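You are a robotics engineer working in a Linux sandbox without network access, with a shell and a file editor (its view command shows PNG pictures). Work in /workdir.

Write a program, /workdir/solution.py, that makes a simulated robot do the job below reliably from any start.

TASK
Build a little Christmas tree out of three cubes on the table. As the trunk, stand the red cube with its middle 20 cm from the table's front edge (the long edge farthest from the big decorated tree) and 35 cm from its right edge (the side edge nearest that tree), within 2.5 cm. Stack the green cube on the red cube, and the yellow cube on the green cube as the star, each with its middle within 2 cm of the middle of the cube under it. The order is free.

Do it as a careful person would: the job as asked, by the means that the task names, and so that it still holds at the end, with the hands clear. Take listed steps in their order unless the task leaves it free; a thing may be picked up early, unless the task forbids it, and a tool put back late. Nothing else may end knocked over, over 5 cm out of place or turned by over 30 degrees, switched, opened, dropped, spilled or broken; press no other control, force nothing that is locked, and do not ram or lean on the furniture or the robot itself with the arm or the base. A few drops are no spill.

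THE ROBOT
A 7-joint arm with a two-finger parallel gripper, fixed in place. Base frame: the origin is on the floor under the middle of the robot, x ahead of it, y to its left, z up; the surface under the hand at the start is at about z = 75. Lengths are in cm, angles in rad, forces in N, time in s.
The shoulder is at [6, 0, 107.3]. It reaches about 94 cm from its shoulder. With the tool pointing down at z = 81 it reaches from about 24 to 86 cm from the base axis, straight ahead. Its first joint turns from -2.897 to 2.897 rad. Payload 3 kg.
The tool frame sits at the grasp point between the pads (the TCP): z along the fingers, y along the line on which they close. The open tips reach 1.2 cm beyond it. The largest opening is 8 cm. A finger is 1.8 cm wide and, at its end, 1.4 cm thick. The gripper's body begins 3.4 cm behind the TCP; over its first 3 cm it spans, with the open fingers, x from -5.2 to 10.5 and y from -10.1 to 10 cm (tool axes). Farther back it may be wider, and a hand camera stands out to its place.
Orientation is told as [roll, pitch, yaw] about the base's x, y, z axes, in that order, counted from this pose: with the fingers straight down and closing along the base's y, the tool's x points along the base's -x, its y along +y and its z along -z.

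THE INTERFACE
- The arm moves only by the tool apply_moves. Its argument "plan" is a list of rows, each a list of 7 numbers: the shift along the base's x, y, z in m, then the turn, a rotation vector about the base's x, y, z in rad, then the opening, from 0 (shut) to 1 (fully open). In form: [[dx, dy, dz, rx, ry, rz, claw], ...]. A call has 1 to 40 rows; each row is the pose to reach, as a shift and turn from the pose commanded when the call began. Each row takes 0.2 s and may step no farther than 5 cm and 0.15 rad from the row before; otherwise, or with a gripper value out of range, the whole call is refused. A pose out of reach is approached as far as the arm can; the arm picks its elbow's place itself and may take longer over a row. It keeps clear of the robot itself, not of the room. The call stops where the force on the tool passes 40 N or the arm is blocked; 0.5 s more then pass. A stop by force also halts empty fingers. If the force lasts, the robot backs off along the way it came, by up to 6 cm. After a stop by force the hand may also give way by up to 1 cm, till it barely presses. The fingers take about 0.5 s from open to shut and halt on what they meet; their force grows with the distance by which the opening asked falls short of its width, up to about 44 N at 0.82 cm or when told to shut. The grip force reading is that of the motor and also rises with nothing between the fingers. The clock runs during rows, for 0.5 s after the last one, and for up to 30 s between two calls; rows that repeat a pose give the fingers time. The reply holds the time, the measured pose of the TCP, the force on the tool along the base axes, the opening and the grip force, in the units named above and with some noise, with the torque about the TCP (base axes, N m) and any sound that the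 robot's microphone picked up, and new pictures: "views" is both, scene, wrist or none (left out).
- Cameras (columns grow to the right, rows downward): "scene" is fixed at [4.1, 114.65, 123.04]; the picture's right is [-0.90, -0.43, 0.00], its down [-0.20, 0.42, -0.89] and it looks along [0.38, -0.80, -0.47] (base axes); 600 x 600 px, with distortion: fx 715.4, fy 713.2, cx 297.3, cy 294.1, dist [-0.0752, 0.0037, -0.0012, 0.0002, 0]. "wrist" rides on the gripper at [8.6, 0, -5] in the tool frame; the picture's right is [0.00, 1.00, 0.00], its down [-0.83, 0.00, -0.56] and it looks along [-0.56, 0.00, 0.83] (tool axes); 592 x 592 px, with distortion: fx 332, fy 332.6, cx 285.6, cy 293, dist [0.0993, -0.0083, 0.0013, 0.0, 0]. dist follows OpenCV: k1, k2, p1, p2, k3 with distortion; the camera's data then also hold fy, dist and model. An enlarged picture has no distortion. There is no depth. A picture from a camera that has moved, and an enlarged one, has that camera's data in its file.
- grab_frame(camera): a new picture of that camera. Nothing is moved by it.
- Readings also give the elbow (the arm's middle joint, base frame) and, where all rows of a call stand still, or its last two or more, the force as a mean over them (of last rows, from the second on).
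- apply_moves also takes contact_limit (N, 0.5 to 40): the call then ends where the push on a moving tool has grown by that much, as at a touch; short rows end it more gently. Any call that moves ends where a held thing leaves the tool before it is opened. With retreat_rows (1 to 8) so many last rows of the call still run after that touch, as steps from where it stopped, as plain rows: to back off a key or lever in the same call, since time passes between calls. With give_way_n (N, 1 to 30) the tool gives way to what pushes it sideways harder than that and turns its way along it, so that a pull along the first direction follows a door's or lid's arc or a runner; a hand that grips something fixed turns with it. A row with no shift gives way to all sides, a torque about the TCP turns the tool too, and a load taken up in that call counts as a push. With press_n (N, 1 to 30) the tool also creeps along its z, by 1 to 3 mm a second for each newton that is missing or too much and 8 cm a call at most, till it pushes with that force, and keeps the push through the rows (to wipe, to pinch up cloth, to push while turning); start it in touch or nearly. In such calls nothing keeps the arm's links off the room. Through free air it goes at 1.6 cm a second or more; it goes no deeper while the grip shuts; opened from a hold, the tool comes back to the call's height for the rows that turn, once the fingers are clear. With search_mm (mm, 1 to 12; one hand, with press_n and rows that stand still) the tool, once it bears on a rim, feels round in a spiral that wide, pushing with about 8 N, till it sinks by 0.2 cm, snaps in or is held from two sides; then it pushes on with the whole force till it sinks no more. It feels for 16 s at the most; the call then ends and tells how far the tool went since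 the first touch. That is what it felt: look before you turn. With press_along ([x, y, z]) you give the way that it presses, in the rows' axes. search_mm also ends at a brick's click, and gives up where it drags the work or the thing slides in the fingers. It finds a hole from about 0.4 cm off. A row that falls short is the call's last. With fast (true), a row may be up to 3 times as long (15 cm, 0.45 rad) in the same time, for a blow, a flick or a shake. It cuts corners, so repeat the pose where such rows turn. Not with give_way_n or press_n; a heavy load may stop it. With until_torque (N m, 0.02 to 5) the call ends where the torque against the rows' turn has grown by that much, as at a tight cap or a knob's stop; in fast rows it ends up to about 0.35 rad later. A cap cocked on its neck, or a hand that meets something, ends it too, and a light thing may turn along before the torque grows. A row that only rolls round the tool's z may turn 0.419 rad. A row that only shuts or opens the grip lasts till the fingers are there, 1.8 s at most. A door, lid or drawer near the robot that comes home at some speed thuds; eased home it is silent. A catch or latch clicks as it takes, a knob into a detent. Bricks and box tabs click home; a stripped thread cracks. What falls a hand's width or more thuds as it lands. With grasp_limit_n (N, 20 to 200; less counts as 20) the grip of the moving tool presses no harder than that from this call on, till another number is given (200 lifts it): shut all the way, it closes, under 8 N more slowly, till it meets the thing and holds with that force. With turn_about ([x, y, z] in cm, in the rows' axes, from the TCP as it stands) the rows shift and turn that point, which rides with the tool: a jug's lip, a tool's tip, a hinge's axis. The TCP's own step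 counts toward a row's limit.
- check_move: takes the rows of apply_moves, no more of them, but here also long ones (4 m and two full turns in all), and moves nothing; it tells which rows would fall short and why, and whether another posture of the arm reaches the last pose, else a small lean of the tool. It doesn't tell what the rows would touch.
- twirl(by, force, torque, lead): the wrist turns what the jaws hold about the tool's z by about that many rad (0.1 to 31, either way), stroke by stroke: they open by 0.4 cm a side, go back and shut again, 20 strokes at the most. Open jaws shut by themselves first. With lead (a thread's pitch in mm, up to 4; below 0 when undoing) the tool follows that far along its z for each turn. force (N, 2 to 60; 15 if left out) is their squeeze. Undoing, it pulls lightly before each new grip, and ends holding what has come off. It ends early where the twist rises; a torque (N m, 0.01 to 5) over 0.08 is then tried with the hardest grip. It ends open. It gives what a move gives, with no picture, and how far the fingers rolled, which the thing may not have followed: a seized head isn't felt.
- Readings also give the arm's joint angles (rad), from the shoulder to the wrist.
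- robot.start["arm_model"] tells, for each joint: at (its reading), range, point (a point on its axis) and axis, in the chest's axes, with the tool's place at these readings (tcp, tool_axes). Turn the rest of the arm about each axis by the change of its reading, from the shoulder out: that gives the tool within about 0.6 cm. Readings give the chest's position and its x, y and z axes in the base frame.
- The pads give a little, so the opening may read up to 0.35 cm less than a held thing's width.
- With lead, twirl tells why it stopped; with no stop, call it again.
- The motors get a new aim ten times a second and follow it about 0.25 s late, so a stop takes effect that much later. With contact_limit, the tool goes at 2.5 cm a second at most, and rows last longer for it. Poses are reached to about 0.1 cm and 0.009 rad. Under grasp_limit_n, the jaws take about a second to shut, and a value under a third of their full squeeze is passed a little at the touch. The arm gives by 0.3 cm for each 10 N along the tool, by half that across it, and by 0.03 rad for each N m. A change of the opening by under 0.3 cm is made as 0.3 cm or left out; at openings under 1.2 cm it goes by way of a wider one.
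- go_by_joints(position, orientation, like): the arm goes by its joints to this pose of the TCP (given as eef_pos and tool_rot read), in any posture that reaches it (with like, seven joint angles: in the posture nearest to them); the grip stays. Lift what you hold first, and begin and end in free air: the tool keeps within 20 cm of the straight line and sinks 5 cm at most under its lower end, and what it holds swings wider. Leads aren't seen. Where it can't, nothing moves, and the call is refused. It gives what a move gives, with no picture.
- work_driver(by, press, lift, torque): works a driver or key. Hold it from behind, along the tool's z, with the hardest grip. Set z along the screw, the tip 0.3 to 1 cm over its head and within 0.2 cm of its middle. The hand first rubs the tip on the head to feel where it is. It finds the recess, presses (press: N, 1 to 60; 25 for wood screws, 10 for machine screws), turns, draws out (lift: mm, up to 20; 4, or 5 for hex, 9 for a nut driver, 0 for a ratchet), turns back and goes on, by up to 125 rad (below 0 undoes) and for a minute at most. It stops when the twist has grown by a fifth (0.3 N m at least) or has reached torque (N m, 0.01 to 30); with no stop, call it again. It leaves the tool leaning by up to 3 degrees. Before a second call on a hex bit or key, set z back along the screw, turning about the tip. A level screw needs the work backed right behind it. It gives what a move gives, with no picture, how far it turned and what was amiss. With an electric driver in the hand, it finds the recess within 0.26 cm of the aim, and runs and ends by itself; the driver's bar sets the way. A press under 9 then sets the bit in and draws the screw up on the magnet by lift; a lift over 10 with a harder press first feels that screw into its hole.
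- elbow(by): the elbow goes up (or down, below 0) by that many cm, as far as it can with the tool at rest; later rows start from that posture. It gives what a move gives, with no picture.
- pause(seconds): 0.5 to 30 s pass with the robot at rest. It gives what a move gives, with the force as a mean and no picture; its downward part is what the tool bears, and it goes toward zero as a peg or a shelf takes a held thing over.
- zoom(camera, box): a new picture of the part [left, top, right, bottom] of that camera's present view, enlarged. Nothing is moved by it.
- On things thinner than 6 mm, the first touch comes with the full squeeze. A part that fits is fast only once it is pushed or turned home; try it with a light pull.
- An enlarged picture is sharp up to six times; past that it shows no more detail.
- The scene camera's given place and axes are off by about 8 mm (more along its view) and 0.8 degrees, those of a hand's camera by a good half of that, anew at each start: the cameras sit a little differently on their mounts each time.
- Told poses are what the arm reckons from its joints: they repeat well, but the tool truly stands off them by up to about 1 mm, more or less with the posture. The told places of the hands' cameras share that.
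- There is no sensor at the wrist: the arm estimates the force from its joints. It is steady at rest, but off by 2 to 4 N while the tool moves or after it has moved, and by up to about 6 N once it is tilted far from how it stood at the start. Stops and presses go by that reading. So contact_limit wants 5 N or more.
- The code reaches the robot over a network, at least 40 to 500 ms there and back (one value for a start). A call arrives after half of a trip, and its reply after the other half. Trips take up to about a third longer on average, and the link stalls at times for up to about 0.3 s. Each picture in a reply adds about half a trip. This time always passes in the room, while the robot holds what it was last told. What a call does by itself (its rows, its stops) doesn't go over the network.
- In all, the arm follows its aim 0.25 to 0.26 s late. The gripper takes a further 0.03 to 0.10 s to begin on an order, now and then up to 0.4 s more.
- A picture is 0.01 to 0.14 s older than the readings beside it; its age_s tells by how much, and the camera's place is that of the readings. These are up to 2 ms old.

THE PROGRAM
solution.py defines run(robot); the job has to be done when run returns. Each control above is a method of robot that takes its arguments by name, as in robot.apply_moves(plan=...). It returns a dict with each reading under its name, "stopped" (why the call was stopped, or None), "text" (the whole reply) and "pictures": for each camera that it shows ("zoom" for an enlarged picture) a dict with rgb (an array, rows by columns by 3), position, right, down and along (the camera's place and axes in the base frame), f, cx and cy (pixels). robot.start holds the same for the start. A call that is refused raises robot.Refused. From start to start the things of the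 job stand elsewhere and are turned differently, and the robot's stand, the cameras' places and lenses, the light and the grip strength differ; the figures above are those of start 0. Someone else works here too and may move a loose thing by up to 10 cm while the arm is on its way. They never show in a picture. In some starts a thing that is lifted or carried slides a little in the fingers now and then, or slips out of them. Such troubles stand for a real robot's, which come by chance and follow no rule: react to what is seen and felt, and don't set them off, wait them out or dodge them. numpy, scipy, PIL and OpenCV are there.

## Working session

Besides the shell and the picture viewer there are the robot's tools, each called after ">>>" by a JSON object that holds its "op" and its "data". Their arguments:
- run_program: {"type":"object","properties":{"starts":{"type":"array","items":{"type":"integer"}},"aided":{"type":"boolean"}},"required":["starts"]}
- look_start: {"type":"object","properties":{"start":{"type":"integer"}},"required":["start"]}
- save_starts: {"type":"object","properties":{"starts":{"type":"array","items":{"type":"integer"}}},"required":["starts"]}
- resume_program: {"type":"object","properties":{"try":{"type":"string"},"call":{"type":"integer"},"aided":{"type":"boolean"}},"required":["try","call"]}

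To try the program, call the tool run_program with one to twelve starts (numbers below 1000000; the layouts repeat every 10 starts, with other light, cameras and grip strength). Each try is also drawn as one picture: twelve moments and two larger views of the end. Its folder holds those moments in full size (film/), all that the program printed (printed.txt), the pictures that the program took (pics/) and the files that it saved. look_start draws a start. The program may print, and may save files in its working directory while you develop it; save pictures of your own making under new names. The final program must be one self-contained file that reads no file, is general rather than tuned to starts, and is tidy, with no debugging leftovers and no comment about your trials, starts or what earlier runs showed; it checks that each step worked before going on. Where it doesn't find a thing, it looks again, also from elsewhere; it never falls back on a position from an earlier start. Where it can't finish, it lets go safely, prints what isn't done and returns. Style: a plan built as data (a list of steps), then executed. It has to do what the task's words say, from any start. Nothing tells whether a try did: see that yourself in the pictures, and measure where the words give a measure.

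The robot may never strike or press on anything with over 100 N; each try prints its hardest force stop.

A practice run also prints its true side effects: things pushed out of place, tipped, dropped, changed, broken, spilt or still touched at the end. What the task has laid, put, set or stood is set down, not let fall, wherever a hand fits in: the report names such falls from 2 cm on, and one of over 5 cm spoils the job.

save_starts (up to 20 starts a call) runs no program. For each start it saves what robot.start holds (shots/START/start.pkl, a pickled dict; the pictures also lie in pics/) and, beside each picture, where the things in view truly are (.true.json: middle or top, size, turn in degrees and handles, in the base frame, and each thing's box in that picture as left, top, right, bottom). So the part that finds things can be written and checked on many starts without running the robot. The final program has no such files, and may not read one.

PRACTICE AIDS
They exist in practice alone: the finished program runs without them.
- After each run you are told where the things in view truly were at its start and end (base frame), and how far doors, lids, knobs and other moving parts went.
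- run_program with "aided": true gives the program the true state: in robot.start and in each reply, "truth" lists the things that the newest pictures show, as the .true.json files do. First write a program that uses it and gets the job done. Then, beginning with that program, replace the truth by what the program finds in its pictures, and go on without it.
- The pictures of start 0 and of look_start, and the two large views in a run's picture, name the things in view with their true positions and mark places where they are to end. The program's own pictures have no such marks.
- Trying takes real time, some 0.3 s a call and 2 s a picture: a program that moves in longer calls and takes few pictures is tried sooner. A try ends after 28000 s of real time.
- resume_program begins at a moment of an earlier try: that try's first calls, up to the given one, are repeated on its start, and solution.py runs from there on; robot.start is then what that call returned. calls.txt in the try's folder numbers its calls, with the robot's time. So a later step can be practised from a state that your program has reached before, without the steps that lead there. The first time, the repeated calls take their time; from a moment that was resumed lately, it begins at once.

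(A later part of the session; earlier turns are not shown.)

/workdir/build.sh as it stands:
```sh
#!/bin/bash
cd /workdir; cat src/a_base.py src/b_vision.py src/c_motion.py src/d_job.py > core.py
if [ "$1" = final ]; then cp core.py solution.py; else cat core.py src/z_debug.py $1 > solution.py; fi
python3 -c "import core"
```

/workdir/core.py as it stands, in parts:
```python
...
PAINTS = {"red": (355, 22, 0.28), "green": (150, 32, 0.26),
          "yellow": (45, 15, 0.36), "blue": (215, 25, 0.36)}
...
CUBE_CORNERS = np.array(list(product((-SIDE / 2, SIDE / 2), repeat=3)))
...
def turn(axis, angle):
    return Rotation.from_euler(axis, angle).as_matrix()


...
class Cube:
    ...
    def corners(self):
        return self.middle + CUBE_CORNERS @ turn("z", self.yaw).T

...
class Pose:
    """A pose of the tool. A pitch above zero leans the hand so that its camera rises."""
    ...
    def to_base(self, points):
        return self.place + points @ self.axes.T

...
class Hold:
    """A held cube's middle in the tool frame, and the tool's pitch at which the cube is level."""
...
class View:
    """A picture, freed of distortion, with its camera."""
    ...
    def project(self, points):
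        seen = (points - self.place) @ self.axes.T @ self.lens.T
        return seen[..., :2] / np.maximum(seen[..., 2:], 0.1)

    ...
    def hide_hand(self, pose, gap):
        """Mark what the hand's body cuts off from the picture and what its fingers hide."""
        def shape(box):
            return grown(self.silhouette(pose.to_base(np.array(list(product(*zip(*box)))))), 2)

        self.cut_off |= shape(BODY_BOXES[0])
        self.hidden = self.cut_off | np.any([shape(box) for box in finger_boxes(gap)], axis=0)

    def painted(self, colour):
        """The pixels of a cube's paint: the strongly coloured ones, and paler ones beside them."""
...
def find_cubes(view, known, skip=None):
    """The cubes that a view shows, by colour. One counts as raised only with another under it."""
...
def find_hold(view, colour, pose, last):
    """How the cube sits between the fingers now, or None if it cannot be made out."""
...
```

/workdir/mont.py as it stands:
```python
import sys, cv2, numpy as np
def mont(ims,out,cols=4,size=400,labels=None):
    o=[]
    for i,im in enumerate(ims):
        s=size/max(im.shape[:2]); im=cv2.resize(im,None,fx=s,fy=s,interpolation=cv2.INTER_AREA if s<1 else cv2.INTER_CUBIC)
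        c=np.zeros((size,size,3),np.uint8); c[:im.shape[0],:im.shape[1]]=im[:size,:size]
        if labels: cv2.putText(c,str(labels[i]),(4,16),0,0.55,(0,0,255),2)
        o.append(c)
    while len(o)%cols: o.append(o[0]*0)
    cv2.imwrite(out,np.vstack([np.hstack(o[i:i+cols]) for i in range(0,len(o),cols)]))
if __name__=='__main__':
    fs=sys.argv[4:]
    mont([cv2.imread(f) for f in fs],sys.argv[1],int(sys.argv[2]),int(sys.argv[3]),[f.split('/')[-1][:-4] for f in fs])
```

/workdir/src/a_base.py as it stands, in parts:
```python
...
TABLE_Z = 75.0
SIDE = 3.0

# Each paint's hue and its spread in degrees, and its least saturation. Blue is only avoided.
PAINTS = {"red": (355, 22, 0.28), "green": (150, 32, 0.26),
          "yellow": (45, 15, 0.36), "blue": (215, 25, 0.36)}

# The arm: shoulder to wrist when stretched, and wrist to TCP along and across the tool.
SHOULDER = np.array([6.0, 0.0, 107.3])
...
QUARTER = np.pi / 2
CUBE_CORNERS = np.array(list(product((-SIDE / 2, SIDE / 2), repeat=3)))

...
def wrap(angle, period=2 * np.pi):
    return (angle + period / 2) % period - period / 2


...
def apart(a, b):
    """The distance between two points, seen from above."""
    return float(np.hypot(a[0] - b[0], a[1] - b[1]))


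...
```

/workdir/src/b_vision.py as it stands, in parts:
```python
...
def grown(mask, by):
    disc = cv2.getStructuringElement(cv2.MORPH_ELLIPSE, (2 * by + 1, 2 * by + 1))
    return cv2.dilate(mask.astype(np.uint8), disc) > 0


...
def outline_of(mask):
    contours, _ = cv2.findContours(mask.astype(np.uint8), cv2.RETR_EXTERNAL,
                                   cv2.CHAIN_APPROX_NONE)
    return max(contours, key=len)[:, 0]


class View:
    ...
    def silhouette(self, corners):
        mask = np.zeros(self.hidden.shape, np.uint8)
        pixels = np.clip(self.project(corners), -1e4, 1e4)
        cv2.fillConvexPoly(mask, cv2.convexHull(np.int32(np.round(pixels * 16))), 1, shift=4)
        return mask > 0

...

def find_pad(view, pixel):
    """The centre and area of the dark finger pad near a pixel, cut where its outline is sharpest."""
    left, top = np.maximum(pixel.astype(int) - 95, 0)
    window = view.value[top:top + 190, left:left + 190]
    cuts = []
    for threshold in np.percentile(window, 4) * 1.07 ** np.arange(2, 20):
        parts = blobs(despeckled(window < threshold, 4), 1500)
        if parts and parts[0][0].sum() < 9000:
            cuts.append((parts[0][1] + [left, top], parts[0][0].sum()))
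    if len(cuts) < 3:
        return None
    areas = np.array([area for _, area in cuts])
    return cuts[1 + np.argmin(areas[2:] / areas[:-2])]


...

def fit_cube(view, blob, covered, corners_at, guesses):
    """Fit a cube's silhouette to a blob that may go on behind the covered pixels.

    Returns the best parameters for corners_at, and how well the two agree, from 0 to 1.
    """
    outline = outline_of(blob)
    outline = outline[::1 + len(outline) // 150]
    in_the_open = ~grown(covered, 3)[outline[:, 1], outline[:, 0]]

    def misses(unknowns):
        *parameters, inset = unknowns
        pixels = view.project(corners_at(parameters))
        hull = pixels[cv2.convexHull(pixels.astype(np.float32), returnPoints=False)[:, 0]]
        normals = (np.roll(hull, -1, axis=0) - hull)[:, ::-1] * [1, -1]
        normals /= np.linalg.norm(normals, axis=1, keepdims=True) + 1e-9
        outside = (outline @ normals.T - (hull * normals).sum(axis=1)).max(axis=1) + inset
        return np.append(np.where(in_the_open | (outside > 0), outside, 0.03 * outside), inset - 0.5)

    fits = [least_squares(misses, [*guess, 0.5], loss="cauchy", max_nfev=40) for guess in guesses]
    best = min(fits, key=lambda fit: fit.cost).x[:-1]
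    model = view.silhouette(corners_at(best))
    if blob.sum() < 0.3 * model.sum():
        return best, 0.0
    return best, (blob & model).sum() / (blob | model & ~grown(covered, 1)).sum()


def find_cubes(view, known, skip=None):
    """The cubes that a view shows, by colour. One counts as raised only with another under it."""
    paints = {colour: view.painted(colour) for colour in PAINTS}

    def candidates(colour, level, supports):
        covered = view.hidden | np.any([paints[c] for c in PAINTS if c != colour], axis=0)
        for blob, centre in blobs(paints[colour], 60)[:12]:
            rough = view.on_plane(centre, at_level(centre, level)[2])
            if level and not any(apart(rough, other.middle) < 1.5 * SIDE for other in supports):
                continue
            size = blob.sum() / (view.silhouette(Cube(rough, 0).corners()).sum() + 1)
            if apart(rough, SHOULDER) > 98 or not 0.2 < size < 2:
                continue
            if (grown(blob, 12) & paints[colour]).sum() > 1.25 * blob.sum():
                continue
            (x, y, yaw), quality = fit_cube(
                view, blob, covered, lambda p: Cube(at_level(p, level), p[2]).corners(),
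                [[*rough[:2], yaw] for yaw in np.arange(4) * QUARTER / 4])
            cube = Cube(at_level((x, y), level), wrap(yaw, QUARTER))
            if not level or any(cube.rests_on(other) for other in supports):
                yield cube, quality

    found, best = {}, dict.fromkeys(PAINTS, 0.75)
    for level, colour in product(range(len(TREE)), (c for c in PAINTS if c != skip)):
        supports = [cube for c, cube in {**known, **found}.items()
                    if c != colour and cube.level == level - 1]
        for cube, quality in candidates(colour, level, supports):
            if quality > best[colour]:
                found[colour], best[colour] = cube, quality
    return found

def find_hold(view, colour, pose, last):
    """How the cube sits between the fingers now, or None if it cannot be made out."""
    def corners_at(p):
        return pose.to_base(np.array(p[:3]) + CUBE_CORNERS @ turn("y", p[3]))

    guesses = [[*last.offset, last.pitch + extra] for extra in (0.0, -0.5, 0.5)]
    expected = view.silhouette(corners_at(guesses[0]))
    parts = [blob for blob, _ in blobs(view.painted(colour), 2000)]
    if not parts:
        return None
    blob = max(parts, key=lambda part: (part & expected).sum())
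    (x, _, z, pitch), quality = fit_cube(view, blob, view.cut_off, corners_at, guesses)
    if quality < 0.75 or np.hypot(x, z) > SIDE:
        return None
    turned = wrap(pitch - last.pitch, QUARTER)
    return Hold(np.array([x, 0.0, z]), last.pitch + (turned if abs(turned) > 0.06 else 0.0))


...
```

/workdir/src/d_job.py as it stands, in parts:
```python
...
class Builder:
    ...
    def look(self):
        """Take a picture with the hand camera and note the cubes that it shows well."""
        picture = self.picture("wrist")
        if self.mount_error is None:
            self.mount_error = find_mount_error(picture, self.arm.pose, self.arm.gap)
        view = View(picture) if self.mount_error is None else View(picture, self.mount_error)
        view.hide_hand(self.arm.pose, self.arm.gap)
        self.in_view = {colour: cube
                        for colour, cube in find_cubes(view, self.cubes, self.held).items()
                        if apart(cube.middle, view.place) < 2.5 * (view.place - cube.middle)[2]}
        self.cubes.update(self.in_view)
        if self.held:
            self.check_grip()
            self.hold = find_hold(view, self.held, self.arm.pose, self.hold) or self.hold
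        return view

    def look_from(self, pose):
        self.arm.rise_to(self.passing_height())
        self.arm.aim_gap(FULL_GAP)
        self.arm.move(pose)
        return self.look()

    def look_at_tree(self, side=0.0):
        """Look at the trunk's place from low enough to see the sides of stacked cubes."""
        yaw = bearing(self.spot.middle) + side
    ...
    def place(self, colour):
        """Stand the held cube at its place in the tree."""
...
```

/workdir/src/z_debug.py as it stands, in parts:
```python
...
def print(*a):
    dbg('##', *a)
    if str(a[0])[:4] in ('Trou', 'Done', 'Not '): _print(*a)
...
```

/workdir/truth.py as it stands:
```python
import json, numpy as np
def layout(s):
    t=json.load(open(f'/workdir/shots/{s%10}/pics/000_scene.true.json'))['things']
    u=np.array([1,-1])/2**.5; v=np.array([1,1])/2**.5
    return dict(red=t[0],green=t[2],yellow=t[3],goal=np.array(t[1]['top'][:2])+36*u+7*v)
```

```bash
cd /workdir; grep -v '   mv [0-9]*  t' runs/007_start0/dbg.txt | cut -c1-260; echo; grep -v '   mv [0-9]*  t' runs/007_start1/dbg.txt | head -62 | tail -56| cut -c1-220
```

```text
## free hand
## survey
 look 0 green [59.64 48.24 76.5 ] 14 err[-0.16 -0.26  0.  ] 1d; yellow [47.78 55.86 76.5 ] 31 err[-0.12 -0.24  0.  ] -1d; blue [22.34 73.67 76.5 ] 44 err[-6.86 -1.93  0.  ] 18d
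 spot None
 look 1 green [59.57 48.29 76.5 ] 13 err[-0.23 -0.21  0.  ] 0d; yellow [47.76 55.92 76.5 ] 33 err[-0.14 -0.18  0.  ] 1d
 spot (array([37.52, 42.75, 76.5 ]), np.float64(45.0))
 look 2 red [29.22 75.15 76.5 ] 36 err[ 0.02 -0.45  0.  ] 10d
## measure spot
 look 3 green [59.59 48.25 76.5 ] 13 err[-0.21 -0.25  0.  ] 0d
 spot (array([37.6 , 42.72, 76.5 ]), np.float64(44.9))
## pick red
 chose grasp the red cube [29.22 75.15 76.85] twist -0.65 pitch 0.00 gap 7.0 spare 1.3 room 2.00 skew 0.00
 look 4 red [29.11 75.47 76.5 ] 25 err[-0.09 -0.13  0.  ] -1d; blue [22.27 73.83 76.5 ] 44 err[-0.03  0.03  0.  ] -1d
 chose grasp the red cube [29.07 75.45 76.93] twist -0.84 pitch -0.10 gap 7.0 spare 2.3 room 2.00 skew 0.00
 look 5 red [29.11 75.49 76.5 ] 25 err[-0.09 -0.11  0.  ] -1d; blue [22.25 73.74 76.5 ] 45 err[-0.05 -0.06  0.  ] -0d
 chose grasp the red cube [29.07 75.47 76.93] twist -0.83 pitch -0.10 gap 7.0 spare 2.3 room 2.00 skew 0.00
   mv 13 T t 33.8 [29.09, 75.42, 76.89] [-0.004, -0.098, 0.44] F [-1.6, 0.4, 1.0] gap 7.0 0.0
 look 6 red [29.05 75.48 76.5 ] 25 err[-0.15 -0.12  0.  ] -1d; blue [22.27 73.76 76.5 ] 45 err[-0.03 -0.04  0.  ] -0d
 look 7 blue [22.23 73.73 76.5 ] 45 err[-0.07 -0.07  0.  ] -0d HOLD [-0.85  0.    0.98] -0.10 err[ 0.75  0.26 -0.5 ] tilt0
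## place red
 chose set the red cube down [36.93 42.05 77.39] twist -0.15 pitch -0.10 gap 5.0 spare 29.1 room 2.00 
 look 8  HOLD [-0.4   0.    0.68] -0.10 err[ 0.17  0.23 -0.23] tilt0
 chose set the red cube down [37.28 42.39 77.13] twist -0.15 pitch -0.10 gap 5.0 spare 28.6 room 2.00 
   mv 15 T t 52.2 [37.37, 42.45, 76.89] [0.001, -0.096, 0.778] F [-1.3, -0.7, 2.6] gap 2.95 43.6 stopped in row 13: the force on the tool changed by as much as was asked; the commanded pose now lies on the row's line, as far along as the tool got
 look 9  HOLD [-0.01  0.    0.4 ] -0.18 err[-0.1  -0.12 -0.01] tilt0
## inspect red
 look 10 red [37.36 42.37 76.5 ] 44 err[-0.14 -0.23  0.  ] -1d; green [59.46 48.1  76.5 ] 14 err[-0.34 -0.4   0.  ] 1d; yellow [47.67 55.69 76.5 ] 32 err[-0.23 -0.41  0.  ] -0d
## pick green
 chose grasp the green cube [59.46 48.1  76.85] twist -0.49 pitch 0.00 gap 7.0 spare 7.9 room 2.00 skew 0.00
 look 11 green [59.65 48.4  76.5 ] 12 err[-0.15 -0.1   0.  ] -1d
 chose grasp the green cube [59.65 48.4  76.85] twist -0.52 pitch 0.00 gap 7.0 spare 7.6 room 2.00 skew 0.00
   mv 13 T t 70.9 [59.67, 48.46, 76.91] [0.0, -0.003, 0.215] F [0.4, 0.5, 1.2] gap 7.0 0.1
 look 12 green [59.6  48.42 76.5 ] 12 err[-0.2  -0.08  0.  ] -1d
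 look 13  HOLD [-0.94  0.    0.98] -0.07 err[ 0.77  0.13 -0.58] tilt0
## place green
 chose set the green cube down [36.64 41.67 80.42] twist -0.17 pitch -0.07 gap 5.0 spare 29.7 room 1.56 
 look 14 red [37.42 42.47 76.5 ] 44 err[-0.08 -0.13  0.  ] -1d; yellow [47.67 55.8  76.5 ] 33 err[-0.23 -0.3   0.  ] 1d HOLD [-0.94  0.    0.98] -0.07 err[ 0.57  0.53 -0.52] tilt3
 chose set the green cube down [36.7  41.77 80.42] twist -0.17 pitch -0.07 gap 5.0 spare 29.6 room 1.56 
   mv 20 T t 86.2 [36.7, 41.76, 79.92] [-0.003, -0.075, 0.771] F [-0.9, -0.8, 2.2] gap 2.95 43.6 stopped in row 19: the force on the tool changed by as much as was asked; the commanded pose now lies on the row's line, as far along as the tool got
 look 15 red [37.37 42.45 76.5 ] 43 err[-0.13 -0.15  0.  ] -2d HOLD [-0.94  0.    0.98] -0.07 err[ 0.52  0.56 -0.49] tilt4
## inspect green
 look 16 red [37.35 42.36 76.5 ] -45 err[-0.15 -0.24  0.  ] 0d; green [36.85 41.86 79.5 ] 44 err[-0.15 -0.24  0.  ] 0d; yellow [47.66 55.69 76.5 ] 31 err[-0.24 -0.41  0.  ] -1d
## pick yellow
 chose grasp the yellow cube [47.66 55.69 76.85] twist -0.39 pitch 0.00 gap 7.0 spare 10.3 room 2.00 skew 0.00
 look 17 yellow [47.78 56.   76.5 ] 32 err[-0.12 -0.1   0.  ] -0d
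 chose grasp the yellow cube [47.78 56.   76.85] twist -0.38 pitch 0.00 gap 7.0 spare 10.0 room 2.00 skew 0.00
   mv 13 T t 105.9 [47.71, 56.05, 76.84] [0.003, 0.0, 0.559] F [0.8, 0.2, 0.3] gap 7.0 0.1
 look 18 yellow [47.74 55.98 76.5 ] 32 err[-0.16 -0.12  0.  ] -0d
 look 19  HOLD [ 0.01 -0.    0.36] 0.00 err[-0.22 -0.14 -0.01] tilt0
## place yellow
 chose set the yellow cube down [36.86 41.87 82.86] twist -0.17 pitch 0.00 gap 5.0 spare 28.4 room 1.20 
 look 20 green [36.8  41.93 79.5 ] 44 err[-0.2  -0.17  0.  ] 0d HOLD [ 0.01 -0.    0.36] 0.00 err[-0.19 -0.26 -0.02] tilt0
 chose set the yellow cube down [36.81 41.94 82.86] twist -0.16 pitch 0.00 gap 5.0 spare 28.4 room 1.20 
   mv 19 T t 119.4 [36.84, 41.91, 82.84] [0.002, 0.0, 0.773] F [-0.7, 0.1, 2.4] gap 2.95 41.5 stopped in row 14: the force on the tool changed by as much as was asked; the commanded pose now lies on the row's line, as far along as the tool got
 look 21 green [36.68 42.04 79.5 ] -36 err[-0.32 -0.06  0.  ] 10d HOLD [ 0.01 -0.    0.36] 0.00 err[-0.17 -0.2  -0.02] tilt0
## inspect yellow
 look 22 green [38.88 44.71 76.5 ] -43 err[1.38 2.11 0.  ] 2d
 look 23 red [37.55 42.29 76.5 ] -45 err[ 0.05 -0.31  0.  ] 0d; green [37.04 41.85 79.5 ] -44 err[ 0.04 -0.25  0.  ] 2d; yellow [37.04 41.95 82.5 ] 43 err[ 0.04 -0.15  0.  ] -1d
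## Done: the red, green and yellow cubes stand stacked at the trunk's place.
mount [ 0.21  0.05 -1.1 ] cpu 19.82740731

## measure spot
 look 2 
 spot (array([34.63, 46.09, 76.5 ]), np.float64(44.9))
## pick red
 chose grasp the red cube [31.94 82.11 77.13] twist 2.40 pitch 0.80 gap 7.0 spare 1.2 room 2.00 skew 0.00
 look 3 red [32.18 82.6  76.5 ] 29 err[ 0.08 -0.    0.  ] 1d; yellow [47.1 70.2 76.5] 35 err[ 0.2 -0.   0. ] 0d; blue [26.09 79.87 76.5 ] 44 err[-0.01 -0.03  0.  ] -1d
 chose grasp the red cube [31.91 82.37 77.13] twist 2.57 pitch 0.50 gap 7.0 spare 0.1 room 0.68 skew 0.20
 look 4 red [32.16 82.61 76.5 ] 28 err[0.06 0.01 0.  ] 0d; blue [26.15 79.93 76.5 ] -45 err[0.05 0.03 0.  ] 0d
 chose grasp the red cube [31.92 82.37 77.13] twist 2.67 pitch 0.50 gap 7.0 spare 0.5 room 0.68 skew 0.30
   mv 13 T t 28.8 [31.93, 82.42, 77.09] [-0.003, 0.494, -2.349] F [0.5, -2.2, -0.6] gap 7.0 0.0
 look 5 red [32.24 82.52 76.5 ] 27 err[ 0.14 -0.08  0.  ] -1d; blue [26.16 79.8  76.5 ] 44 err[ 0.06 -0.1   0.  ] -1d
 look 6 blue [26.2  79.91 76.5 ] -44 err[0.1  0.01 0.  ] 1d HOLD [-0.03  0.    0.66] 0.49 err[-0.43 -0.48 -0.04] tilt1
## place red
 chose set the red cube down [34.42 45.88 77.09] twist 2.91 pitch 0.49 gap 5.0 spare 31.8 room 2.00 
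 look 7  HOLD [-0.03  0.    0.66] 0.49 err[-0.42 -0.54 -0.13] tilt2
 chose set the red cube down [34.42 45.88 77.09] twist 2.91 pitch 0.49 gap 5.0 spare 31.8 room 2.00 
   mv 19 T t 45.8 [34.42, 45.87, 77.05] [0.0, 0.497, -2.356] F [-1.5, -2.0, 0.5] gap 2.96 29.2 stopped in row 15: the force on the tool changed by as much as was asked; the commanded pose now lies on the row's line, as f
 look 8  HOLD [-0.03  0.    0.66] 0.49 err[-0.47 -0.52 -0.04] tilt1
## inspect red
 look 9 red [35.4  46.63 76.5 ] -44 err[0.3  0.03 0.  ] 1d
## pick green
 chose grasp the green cube [63.02 56.44 76.93] twist 0.40 pitch -0.10 gap 7.0 spare 1.4 room 2.00 skew 0.00
 look 10 green [62.85 56.72 76.5 ] -22 err[ 0.15 -0.08  0.  ] -1d
 chose grasp the green cube [62.83 56.67 76.93] twist 0.41 pitch -0.10 gap 7.0 spare 1.4 room 2.00 skew 0.00
   mv 13 T t 70.5 [62.82, 56.67, 76.92] [-0.004, -0.096, 1.195] F [-0.1, -1.0, -0.4] gap 6.95 0.0
 look 11 green [62.76 56.78 76.5 ] -20 err[ 0.06 -0.02  0.  ] 1d
 look 12  HOLD [-0.03  0.    0.45] -0.10 err[ 0.08 -0.06  0.01] tilt0
## place green
 chose set the green cube down [35.35 46.58 79.95] twist -0.21 pitch -0.10 gap 5.0 spare 26.8 room 1.20 
 look 13 red [35.17 46.55 76.5 ] 45 err[ 0.07 -0.05  0.  ] -0d HOLD [-0.86  0.    0.95] -0.10 err[ 0.66  0.6  -0.4 ] tilt1
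 chose set the green cube down [34.49 45.88 80.36] twist -0.23 pitch -0.10 gap 5.0 spare 27.9 room 1.49 
 look 14  HOLD [-0.67  0.    0.85] -0.10 err[ 0.55  0.47 -0.34] tilt0
## Trouble: what the green cube should stand on is not in place
## free hand
 chose set the green cube down [29.5  34.47 77.28] twist -0.19 pitch -0.10 gap 5.0 spare 39.2 room 2.00 
 look 15  HOLD [-0.81  0.    0.92] -0.10 err[ 0.72  0.59 -0.47] tilt0
 chose set the green cube down [29.4  34.37 77.34] twist -0.19 pitch -0.10 gap 5.0 spare 39.3 room 2.00 
   mv 19 T t 91.8 [29.42, 34.49, 76.94] [-0.002, -0.098, 0.782] F [0.2, -1.3, 0.1] gap 2.96 29.3 stopped in row 16: the force on the tool changed by as much as was asked; the commanded pose now lies on the row's line, as
 look 16  HOLD [-0.81  0.    0.92] -0.10 err[ 0.66  0.62 -0.4 ] tilt0
## survey
 look 17 red [35.39 46.63 76.5 ] -44 err[0.29 0.03 0.  ] 1d; green [29.58 34.4  76.5 ] 44 err[ 0.18 -0.1   0.  ] -1d
 look 18 red [35.52 46.5  76.5 ] 43 err[ 0.42 -0.1   0.  ] -2d; green [29.74 34.28 76.5 ] 44 err[ 0.34 -0.22  0.  ] -1d; yellow [47.44 70.03 76.5 ] 35 err[ 0.54 -0.17  0.  ] 0d; blue [26.64 79.48 76.5 ] 44 err[-20.26   9
## measure spot
## pick green
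 chose grasp the green cube [29.58 34.4  76.85] twist -0.19 pitch 0.00 gap 7.0 spare 37.5 room 2.00 skew 0.00
 look 19 red [35.23 46.6  76.5 ] -43 err[0.13 0.   0.  ] 2d; green [29.43 34.42 76.5 ] 44 err[ 0.03 -0.08  0.  ] -1d
 chose grasp the green cube [29.43 34.42 76.85] twist -0.20 pitch 0.00 gap 7.0 spare 37.5 room 2.00 skew 0.00
   mv 13 T t 115.8 [29.42, 34.36, 76.81] [0.002, 0.002, 0.78] F [-2.0, -2.9, 0.6] gap 6.95 0.0
 look 20 green [29.37 34.43 76.5 ] 44 err[-0.03 -0.07  0.  ] -1d
 look 21 red [35.31 46.54 76.5 ] -41 err[ 0.21 -0.06  0.  ] 4d HOLD [-0.81  0.    0.74] 0.00 err[ 0.61  0.53 -0.42] tilt0
## place green
 chose set the green cube down [34.78 45.92 80.24] twist -0.16 pitch 0.00 gap 5.0 spare 25.9 room 1.44 
 look 22 red [35.17 46.56 76.5 ] -44 err[ 0.07 -0.04  0.  ] 1d HOLD [-0.79  0.    0.73] 0.00 err[ 0.5   0.52 -0.4 ] tilt0
 chose set the green cube down [34.62 46.   80.23] twist -0.22 pitch 0.00 gap 5.0 spare 25.9 room 1.43 
   mv 16 T t 128.8 [34.62, 45.99, 79.78] [0.0, 0.0, 0.797] F [-2.0, -0.1, 0.7] gap 2.96 28.8 stopped in row 14: the force on the tool changed by as much as was asked; the commanded pose now lies on the row's line, as far
 look 23 red [35.19 46.55 76.5 ] 43 err[ 0.09 -0.05  0.  ] -2d HOLD [-0.84  0.    0.7 ] 0.00 err[ 0.6   0.49 -0.42] tilt0
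```

```bash
cd /workdir; grep -v '   mv [0-9]*  t' runs/007_start1/dbg.txt | sed -n 65,71p | cut -c1-200; cat > show.py <<'EOF'
import sys,pickle,glob
from core import *
from mont import mont
def load(run): return pickle.load(open(f'/workdir/runs/{run}/log.pkl','rb'))
def view_of(r):
    pic=dict(r['pic']); pic['rgb']=cv2.imdecode(pic['rgb'],1)
    v=View(pic,r['mount'] if r['mount'] is not None else (0,0,0)); pose=Pose(**r['pose']); v.hide_hand(pose,r['gap']); return v,pose
def draw(r):
    v,pose=view_of(r); im=np.ascontiguousarray((v.rgb[:,:,::-1]*255).astype(np.uint8))
    cv2.drawContours(im,cv2.findContours(v.hidden.astype(np.uint8),1,1)[0],-1,(255,255,0),1)
    for c in PAINTS: cv2.drawContours(im,cv2.findContours(v.painted(c).astype(np.uint8),1,1)[0],-1,(0,0,0),1)
    cs=[x.corners() for x in find_cubes(v,{c:Cube(**x) for c,x in r['known'].items()},r['held']).values()]
    if r['held']:
        h=find_hold(v,r['held'],pose,Hold(**r['hold']))
        if h: cs.append(pose.to_base(h.offset+CUBE_CORNERS@turn('y',h.pitch)))
    for x in cs: cv2.polylines(im,[cv2.convexHull(np.round(v.project(x)).astype(np.int32))],True,(255,0,255),1)
    return im
if __name__=='__main__':
    ims=[];lab=[]
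    crop=sys.argv[1]=='c'
    for a in sys.argv[2:]:
        run,ks=a.split(':'); L=load(run)
        for k in ks.split(','):
            im=draw(L[int(k)]); ims.append(im[272:592,126:446] if crop else im); lab.append(run[4:]+':'+k)
    mont(ims,'pics/a.png',min(4,len(ims)),400,lab)
EOF
python3 show.py c 007_start0:7,13,21,22 007_start1:6,13,14,26
```

```text
## pick yellow
 chose grasp the yellow cube [47.35 69.97 77.  ] twist -0.42 pitch -0.20 gap 7.0 spare 1.9 room 2.00 skew 0.00
 look 25 yellow [47.04 70.11 76.5 ] 35 err[ 0.14 -0.09  0.  ] 0d
 chose grasp the yellow cube [46.96 70.05 77.  ] twist -0.43 pitch -0.20 gap 7.0 spare 2.1 room 2.00 skew 0.00
   mv 13 T t 147.6 [46.96, 70.01, 76.96] [0.0, -0.202, 0.609] F [-1.9, -2.2, 0.8] gap 6.95 0.1
 look 26 
 look 27 yellow [47.03 70.1  76.5 ] 36 err[ 0.13 -0.1   0.  ] 1d
```

View /workdir/pics/a.png

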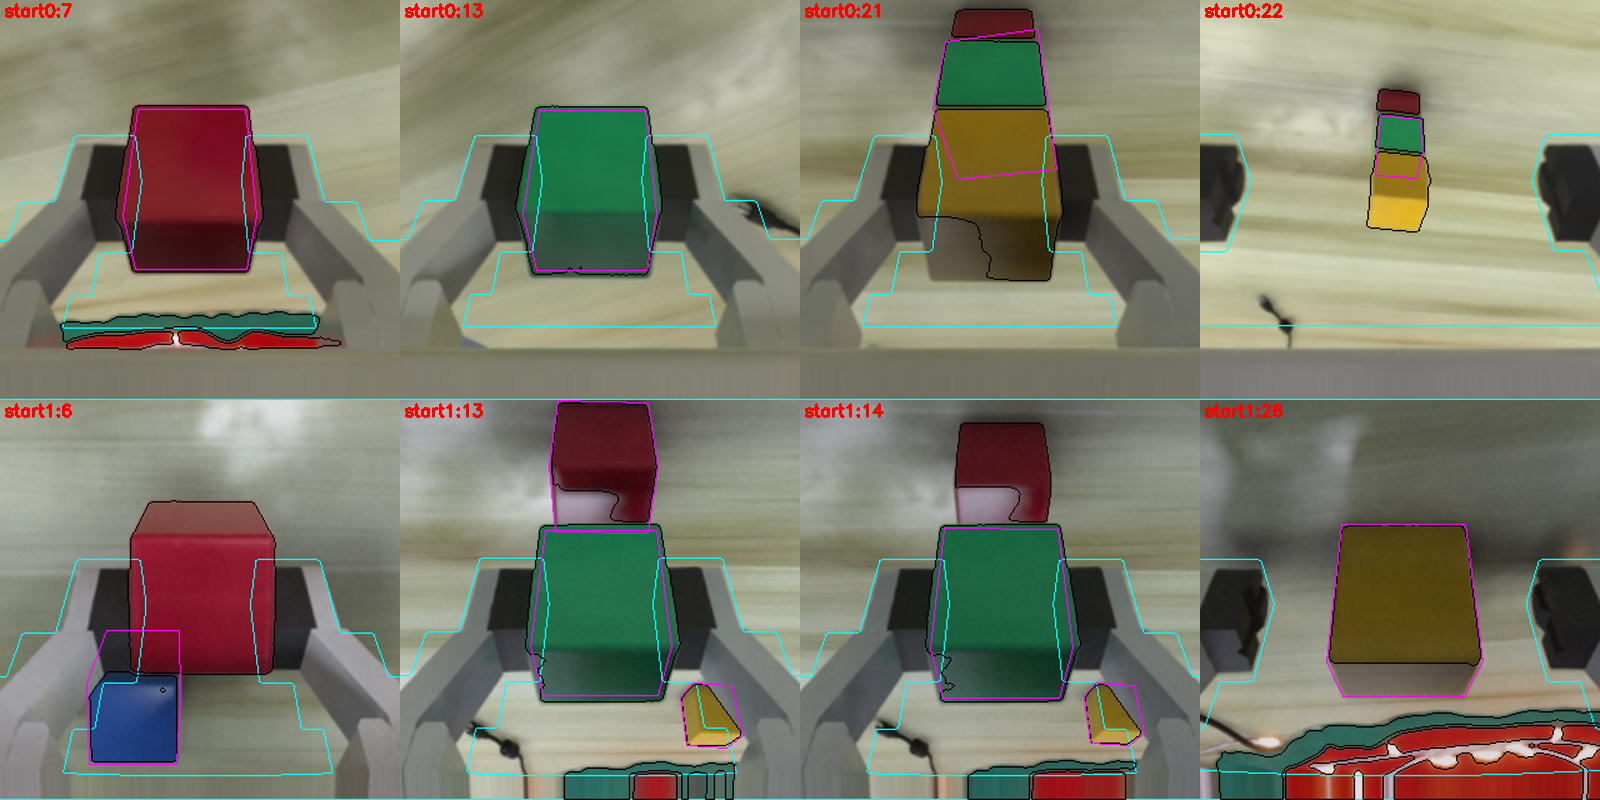

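```bash
cd /workdir; python3 - <<'EOF'
s=open('src/b_vision.py').read()
a=s.index('def fit_cube'); b=s.index('def find_cubes')
s=s[:a]+'''def fit_cube(view, blob, covered, corners_at, guesses):
    """Fit a cube's silhouette to a blob that may go on behind the covered pixels.

    Glare may have bleached a part of the cube, so an outline that runs inside the silhouette
    counts for less than one outside it. Returns the best parameters for corners_at, and how
    well the two shapes agree, from 0 to 1.
    """
    outline = outline_of(blob)
    outline = outline[::1 + len(outline) // 150]
    in_the_open = ~grown(covered, 4)[outline[:, 1], outline[:, 0]]

    def overhang(unknowns):
        *parameters, inset = unknowns
        pixels = view.project(corners_at(parameters))
        hull = pixels[cv2.convexHull(pixels.astype(np.float32), returnPoints=False)[:, 0]]
        normals = (np.roll(hull, -1, axis=0) - hull)[:, ::-1] * [1, -1]
        normals /= np.linalg.norm(normals, axis=1, keepdims=True) + 1e-9
        return (outline @ normals.T - (hull * normals).sum(axis=1)).max(axis=1) + inset

    def misses(unknowns):
        over = overhang(unknowns)
        inside = in_the_open * (np.arctan(over) + 0.1 * np.arcsinh(over))
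        return np.append(np.where(over > 0, 2 * np.arcsinh(over / 2), inside),
                         4 * (unknowns[-1] - 0.6))

    fits = [least_squares(misses, [*guess, 0.6], max_nfev=40) for guess in guesses]
    best = min(fits, key=lambda fit: fit.cost).x
    model = view.silhouette(corners_at(best[:-1]))
    on_edge = in_the_open & (np.abs(overhang(best)) < 1.5)
    plausible = (blob.sum() > 0.2 * model.sum()
                 and (blob & grown(model, 1)).sum() > 0.93 * blob.sum()
                 and on_edge.sum() > max(0.45 * in_the_open.sum(), 0.25 * len(outline)))
    overlap = (blob & model).sum() / (blob | model & ~grown(covered, 3)).sum()
    return best[:-1], overlap * plausible


'''+s[b:]
s=s.replace('dict.fromkeys(PAINTS, 0.75)','dict.fromkeys(PAINTS, LEAST_OVERLAP)').replace('quality < 0.75','quality < LEAST_OVERLAP')
open('src/b_vision.py','w').write(s)
s=open('src/a_base.py').read()
s=s.replace('''"blue": (215, 25, 0.36)}
''','''"blue": (215, 25, 0.36)}
LEAST_OVERLAP = 0.55
''')
open('src/a_base.py','w').write(s)
s=open('src/d_job.py').read()
s=s.replace('''        self.in_view = {colour: cube
                        for colour, cube in find_cubes(view, self.cubes, self.held).items()
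                        if apart(cube.middle, view.place) < 2.5 * (view.place - cube.middle)[2]}
''','''        sight = 12 + 2 * (view.place[2] - TABLE_Z - SIDE)
        self.in_view = {colour: cube
                        for colour, cube in find_cubes(view, self.cubes, self.held).items()
                        if apart(cube.middle, view.place) < sight}
''')
open('src/d_job.py','w').write(s)
EOF
./build.sh
cat > ev.py <<'EOF'
import sys,glob,os
from show import *
np.set_printoptions(precision=2,suppress=True,linewidth=200)
E=[];H=[]
for run in sorted(sum([glob.glob('/workdir/runs/'+a) for a in sys.argv[1:]],[])):
    run=os.path.basename(run)
    for k,r in enumerate(load(run)):
        v,pose=view_of(r); T=[t for t in r['truth'] if t['name']=='cube']; used=[]
        f=find_cubes(v,{c:Cube(**x) for c,x in r['known'].items()},r['held'])
        sight=12+2*(v.place[2]-78)
        for c,x in f.items():
            if apart(x.middle,v.place)>sight: continue
            t=min(T,key=lambda t:np.linalg.norm(t['centre']-x.middle)); e=x.middle-t['centre']; d=np.degrees(wrap(x.yaw-np.radians(t['yaw']),QUARTER))
            if c=='blue' and len(T)<4: continue
            used.append(t); E.append([np.linalg.norm(e),abs(d)])
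            if np.linalg.norm(e)>.9 or abs(d)>12: print(run,k,c,e,round(d))
        if r['held'] and r['gap']>2:
            h=find_hold(v,r['held'],pose,Hold(**r['hold'])); t=min(T,key=lambda t:np.linalg.norm(t['centre']-pose.place)); used.append(t)
            if h is None: print(run,k,'no hold')
            else:
                e=h.offset-(t['centre']-pose.place)@pose.axes; d=abs(np.degrees(h.pitch-pose.pitch))-t['tilt']; H.append([*e,d])
                if np.linalg.norm(e)>.4 or abs(d)>5: print(run,k,'hold',e,round(d))
        for t in T:
            if not any(t is u for u in used) and apart(t['centre'],v.place)<sight-1:
                m=v.silhouette(Cube(np.array(t['centre']),np.radians(t['yaw'])).corners()); px=v.project(np.array(t['centre']))
                if m.sum() and (m&~v.hidden).sum()>.8*m.sum() and 20<px.min() and px.max()<570: print(run,k,'missed',t['centre'],r['held'])
print(len(E),np.percentile(E,[50,95,100],axis=0)); print(len(H),np.percentile(H,[0,5,50,95,100],axis=0))
EOF
time python3 ev.py '007*'
```

```text
007_start0 6 missed [22.3, 73.8, 76.5] None
007_start0 7 hold [ 0.29 -0.08 -0.19] 9
007_start0 8 hold [ 0.25  0.04 -0.14] 8
007_start0 9 hold [ 0.23 -0.02 -0.07] 6
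007_start0 14 hold [ 0.22 -0.02 -0.13] 5
007_start0 19 hold [ 0.24 -0.01 -0.09] 12
007_start0 20 hold [ 0.28 -0.06 -0.11] 11
007_start0 20 missed [37.5, 42.6, 76.5] yellow
007_start0 21 hold [ 0.37 -0.02 -0.26] 13
007_start0 21 missed [37.5, 42.6, 76.5] yellow
007_start0 22 green [0.63 1.46 0.  ] 19
007_start0 22 missed [37.0, 42.1, 79.5] None
007_start0 22 missed [37.0, 42.1, 82.5] None
007_start0 23 green [ 0.   -0.35  0.  ] -12
007_start1 12 no hold
007_start1 14 hold [ 0.18 -0.05 -0.16] 5
007_start1 15 hold [ 0.11 -0.09 -0.1 ] 5
007_start1 21 hold [-0.02 -0.06 -0.11] 8
007_start1 22 hold [ 0.18 -0.03 -0.2 ] 8
007_start1 23 hold [ 0.17 -0.09 -0.2 ] 8
007_start1 39 missed [34.6, 46.1, 79.5] None
007_start1 68 missed [34.6, 46.1, 79.5] None
007_start1 83 missed [34.6, 46.1, 79.5] None
007_start1 98 missed [34.6, 46.1, 79.5] None
007_start1 113 missed [34.6, 46.1, 79.5] None
175 [[ 0.18  0.4 ]
 [ 0.53  2.49]
 [ 1.59 19.21]]
19 [[-0.02 -0.09 -0.26  0.  ]
 [ 0.06 -0.09 -0.22  0.  ]
 [ 0.2  -0.02 -0.11  5.38]
 [ 0.3   0.05  0.06 12.11]
 [ 0.37  0.09  0.08 12.61]]
real	0m47.713s
user	0m48.607s
sys	0m0.993s
```

```bash
cd /workdir; python3 - <<'EOF'
s=open('src/a_base.py').read()
s=s.replace('SIDE = 3.0\n','SIDE, BEVEL = 3.0, 0.1\n')
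s=s.replace('CUBE_CORNERS = np.array(list(product((-SIDE / 2, SIDE / 2), repeat=3)))','''CUBE_CORNERS = np.array([(SIDE / 2 - BEVEL * cut) * signs
                         for signs in product((-1, 1), repeat=3) for cut in 1 - np.eye(3)])''')
open('src/a_base.py','w').write(s)
EOF
./build.sh
cat > t4.py <<'EOF'
import core
from show import *
np.set_printoptions(precision=2,suppress=True,linewidth=200)
R=[(r,*view_of(r)) for run in ('007_start0','007_start1') for r in load(run) if r['held']]
for b in (0.0,0.05,0.08,0.11,0.15):
    core.CUBE_CORNERS=np.array([(SIDE / 2 - (b+1e-3) * cut) * signs for signs in product((-1, 1), repeat=3) for cut in 1 - np.eye(3)])
    H=[]
    for r,v,pose in R:
        h=find_hold(v,r['held'],pose,Hold(np.array([0,0,.4]),pose.pitch+.25)); t=min([t for t in r['truth'] if t['name']=='cube'],key=lambda t:np.linalg.norm(t['centre']-pose.place))
        if h and t['tilt']<2: H.append([*(h.offset-(t['centre']-pose.place)@pose.axes),np.degrees(h.pitch-pose.pitch)])
    print(b,len(H),np.median(H,0),np.std(H,0),np.array(H)[:,3].round())
EOF
python3 t4.py; python3 show.py f 007_start0:22,23 007_start1:12,39
```

```text
0.0 16 [ 0.21 -0.03 -0.15 -5.54] [0.1  0.04 0.08 7.27] [ -9.  -8.  -6. -13.  14. -13. -13.   5.   4.  -5.  -5.  -5.  -2.  -9.  -8.   3.]
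0.05 16 [ 0.25 -0.03 -0.18 -5.44] [0.1  0.04 0.07 6.65] [ -8.  -7.  -5. -12.  14. -12. -12.   5.   3.  -4.  -4.  -4.  -1.  -8.  -6.  -7.]
0.08 16 [ 0.26 -0.03 -0.18 -4.58] [0.1  0.04 0.06 6.37] [ -8.  -6.  -4. -12.  14. -11. -11.   4.   2.  -3.  -4.  -4.  -0.  -7.  -5.  -6.]
0.11 16 [ 0.27 -0.03 -0.16 -2.77] [0.11 0.04 0.06 6.1 ] [ -7.  -6.  -2. -11.  14. -11. -11.   3.   2.  -2.  -3.  -3.   1.  -6.  -1.  -4.]
0.15 16 [ 0.26 -0.03 -0.14 -0.51] [0.11 0.04 0.06 4.61] [-5. -4. -0. -2. 10. -9. -9.  3.  1. -0. -1. -1.  2. -4.  0.  0.]
```

View /workdir/pics/a.png

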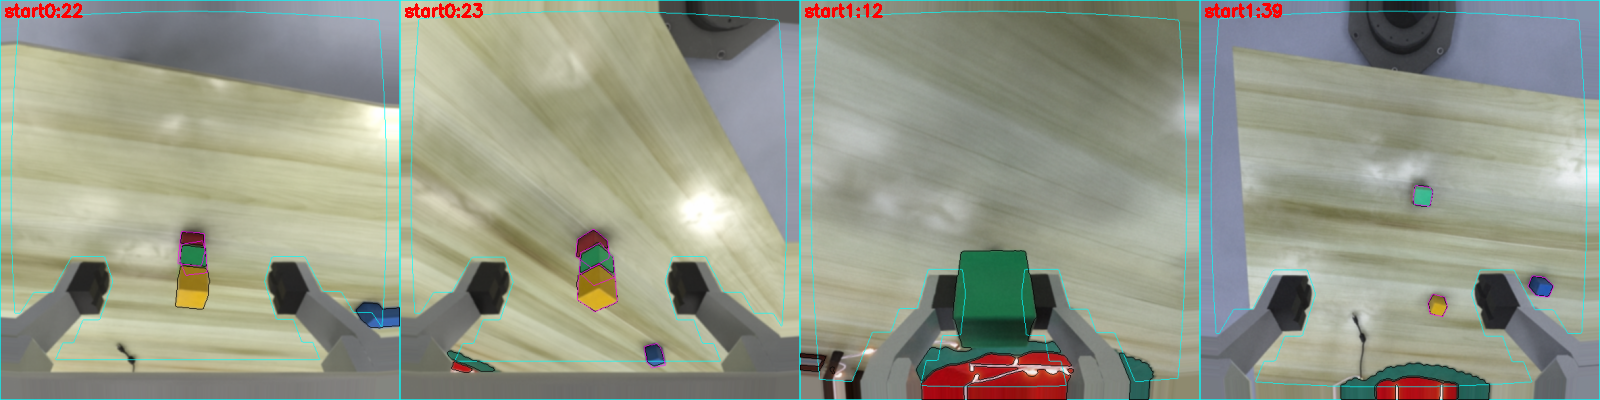

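```bash
cd /workdir; python3 - <<'EOF'
s=open('src/a_base.py').read()
s=s.replace('SIDE, BEVEL = 3.0, 0.1\n','SIDE, BEVEL = 3.0, 0.15\n')
open('src/a_base.py','w').write(s)
s=open('src/b_vision.py').read()
s=s.replace("                yield cube, quality\n","                yield cube, quality * (1 + 0.15 * level)\n").replace("abs(turned) > 0.06","abs(turned) > 0.25")
s=s.replace('''def find_pad(''','''def shows_paint(view, colour, cube):
    """Whether the view shows this colour where the cube should be, even if not its outline."""
    expected = view.silhouette(cube.corners()) & ~view.hidden
    return (view.painted(colour) & expected).sum() > 0.6 * expected.sum()


def find_pad(''')
open('src/b_vision.py','w').write(s)
s=open('src/d_job.py').read()
s=s.replace('''        self.look()
        if colour not in self.in_view or apart(self.cubes[colour].middle, cube.middle) > 0.8:
            return False
''','''        view = self.look()
        there = colour in self.in_view or shows_paint(view, colour, cube)
        if not there or apart(self.cubes[colour].middle, cube.middle) > 0.8:
            return False
''')
open('src/d_job.py','w').write(s)
EOF
./build.sh
cat > res.py <<'EOF'
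import sys,glob,os,pickle,numpy as np
from truth import layout
np.set_printoptions(precision=1,suppress=True,linewidth=200)
for run in sorted(sum([glob.glob('/workdir/runs/'+a) for a in sys.argv[1:]],[])):
    s=int(run.split('start')[1]); L=pickle.load(open(run+'/log.pkl','rb')); g=layout(s)['goal']
    T=sorted([t['centre'] for t in L[-1]['truth'] if t['name']=='cube' and np.linalg.norm(t['centre'][:2]-g)<5],key=lambda c:c[2])
    P=np.array([g]+[t[:2] for t in T]); print(os.path.basename(run),len(L),[t[2] for t in T],*np.diff(P,axis=0))
EOF
```

```text
(no output)
```

>>> {"op": "run_program", "data": {"starts": [2,3,4,5,6,7,8,9], "aided": true}}

```text
start 2: the program ran to its end; ended at 105 s after 69 calls; force stops 0; side effects: none; picture: runs/008_start2/film.png
truly, at the start (base frame, cm): cube middle [41.9, 69.1, 76.5], turned 44.0 degrees; table front edge top [10.6, 67.2, 75.0], turned -45.0 degrees; cube middle [61.4, 55.9, 76.5], turned -81.0 degrees; cube middle [53.5, 58.9, 76.5], turned -41.0 degrees
truly, at the end (base frame, cm): cube middle [41.6, 46.6, 76.5], turned 45.0 degrees; table front edge top [10.6, 67.2, 75.0], turned -45.0 degrees; cube middle [41.8, 46.7, 79.5], turned -45.0 degrees; cube middle [41.8, 46.8, 82.5], turned -45.0 degrees
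Done: the red, green and yellow cubes stand stacked at the trunk's place.

start 3: the program ran to its end; ended at 100 s after 71 calls; force stops 0; side effects: none; picture: runs/008_start3/film.png
truly, at the start (base frame, cm): cube middle [33.4, 69.5, 76.5], turned 123.0 degrees; table front edge top [7.0, 63.6, 75.0], turned -45.0 degrees; cube middle [59.0, 50.2, 76.5], turned 68.0 degrees; cube middle [47.7, 58.9, 76.5], turned -17.0 degrees
truly, at the end (base frame, cm): cube middle [38.0, 43.2, 76.5], turned 135.0 degrees; table front edge top [7.0, 63.6, 75.0], turned -45.0 degrees; cube middle [38.1, 43.3, 79.5], turned 45.0 degrees; cube middle [38.2, 43.4, 82.5], turned -45.0 degrees
Done: the red, green and yellow cubes stand stacked at the trunk's place.

start 4: the program ran to its end; ended at 106 s after 71 calls; force stops 0; side effects: none; picture: runs/008_start4/film.png
truly, at the start (base frame, cm): cube middle [38.1, 67.4, 76.5], turned -68.0 degrees; table front edge top [14.1, 63.6, 75.0], turned -45.0 degrees; cube middle [65.8, 45.7, 76.5], turned -21.0 degrees; cube middle [58.0, 50.1, 76.5], turned -23.0 degrees
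truly, at the end (base frame, cm): cube middle [45.3, 43.0, 76.5], turned -45.0 degrees; table front edge top [14.1, 63.6, 75.0], turned -45.0 degrees; cube middle [45.4, 43.0, 79.5], turned -45.0 degrees; cube middle [45.6, 43.0, 82.5], turned -46.0 degrees; cube middle [29.2, 68.8, 76.5], turned -45.0 degrees
Done: the red, green and yellow cubes stand stacked at the trunk's place.

start 5: the program ran to its end; ended at 124 s after 74 calls; force stops 0; side effects: none; picture: runs/008_start5/film.png
truly, at the start (base frame, cm): cube middle [37.4, 78.6, 76.5], turned -33.0 degrees; table front edge top [10.6, 67.2, 75.0], turned -45.0 degrees; cube middle [61.4, 61.1, 76.5], turned 80.0 degrees; cube middle [48.8, 68.2, 76.5], turned 27.0 degrees
truly, at the end (base frame, cm): cube middle [41.6, 46.2, 76.5], turned -46.0 degrees; table front edge top [10.6, 67.2, 75.0], turned -45.0 degrees; cube middle [41.8, 46.3, 79.5], turned 43.0 degrees; cube middle [41.8, 46.2, 82.5], turned 44.0 degrees; cube middle [31.2, 77.9, 76.5], turned -45.0 degrees
truly, parts that move: read key slides from 0 (shut) to 2 (open) mm: -0 at the start, -0 to -0 on the way, -0 at the end
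Done: the red, green and yellow cubes stand stacked at the trunk's place.

start 6: the program ran to its end; ended at 94 s after 71 calls; force stops 0; side effects: none; picture: runs/008_start6/film.png
truly, at the start (base frame, cm): cube middle [36.2, 69.4, 76.5], turned -147.0 degrees; table front edge top [10.6, 67.2, 75.0], turned -45.0 degrees; cube middle [58.6, 53.4, 76.5], turned 72.0 degrees; cube middle [43.1, 62.7, 76.5], turned -23.0 degrees; cube middle [24.9, 71.6, 76.5], turned -45.0 degrees
truly, at the end (base frame, cm): cube middle [41.6, 46.5, 76.5], turned -135.0 degrees; table front edge top [10.6, 67.2, 75.0], turned -45.0 degrees; cube middle [41.6, 46.5, 79.5], turned 45.0 degrees; cube middle [41.8, 46.6, 82.5], turned -45.0 degrees; cube middle [24.9, 71.6, 76.5], turned -45.0 degrees; barrel plug middle [72.0, 62.4, 75.5], turned 153.0 degrees
Done: the red, green and yellow cubes stand stacked at the trunk's place.

start 7: the program ran to its end; ended at 105 s after 70 calls; force stops 0; side effects: none; picture: runs/008_start7/film.png
truly, at the start (base frame, cm): cube middle [46.5, 59.6, 76.5], turned -152.0 degrees; table front edge top [17.7, 46.0, 75.0], turned -45.0 degrees; cube middle [75.9, 36.5, 76.5], turned 112.0 degrees; cube middle [59.2, 48.0, 76.5], turned -15.0 degrees; cube middle [39.2, 57.6, 76.5], turned -45.0 degrees; barrel plug middle [79.0, 41.1, 75.5], turned 153.0 degrees
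truly, at the end (base frame, cm): cube middle [48.6, 25.6, 76.5], turned -136.0 degrees; table front edge top [17.7, 46.0, 75.0], turned -45.0 degrees; cube middle [48.6, 25.7, 79.5], turned 134.0 degrees; cube middle [48.6, 25.8, 82.5], turned -47.0 degrees; cube middle [39.2, 57.6, 76.5], turned -45.0 degrees
truly, parts that move: read key slides from 0 (shut) to 2 (open) mm: -0 at the start, -0 to -0 on the way, -0 at the end
Done: the red, green and yellow cubes stand stacked at the trunk's place.

start 8: the program ran to its end; ended at 104 s after 76 calls; force stops 0; side effects: none; picture: runs/008_start8/film.png
truly, at the start (base frame, cm): cube middle [43.3, 73.3, 76.5], turned -32.0 degrees; table front edge top [10.6, 67.2, 75.0], turned -45.0 degrees; cube middle [65.1, 56.6, 76.5], turned -160.0 degrees; cube middle [59.8, 58.4, 76.5], turned -51.0 degrees; cube middle [30.6, 77.3, 76.5], turned -45.0 degrees
truly, at the end (base frame, cm): cube middle [42.0, 46.6, 76.5], turned -45.0 degrees; table front edge top [10.6, 67.2, 75.0], turned -45.0 degrees; cube middle [42.2, 46.7, 79.5], turned -135.0 degrees; cube middle [42.3, 46.7, 82.5], turned -46.0 degrees; cube middle [30.6, 77.3, 76.5], turned -45.0 degrees
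truly, parts that move: read key slides from 0 (shut) to 2 (open) mm: -0 at the start, -0 to -0 on the way, -0 at the end
Done: the red, green and yellow cubes stand stacked at the trunk's place.

start 9: the program ran to its end; ended at 114 s after 68 calls; force stops 0; side effects: none; picture: runs/008_start9/film.png
truly, at the start (base frame, cm): cube middle [37.5, 69.1, 76.5], turned -38.0 degrees; table front edge top [10.6, 67.2, 75.0], turned -45.0 degrees; cube middle [62.0, 49.0, 76.5], turned -21.0 degrees; cube middle [55.9, 51.1, 76.5], turned -130.0 degrees
truly, at the end (base frame, cm): cube middle [41.3, 46.7, 76.5], turned -45.0 degrees; table front edge top [10.6, 67.2, 75.0], turned -45.0 degrees; cube middle [41.3, 46.8, 79.5], turned -45.0 degrees; cube middle [41.4, 46.9, 82.5], turned -135.0 degrees; cube middle [25.4, 72.1, 76.5], turned -45.0 degrees
truly, parts that move: read key slides from 0 (shut) to 2 (open) mm: -0 at the start, -0 to -0 on the way, -0 at the end
Done: the red, green and yellow cubes stand stacked at the trunk's place.
```

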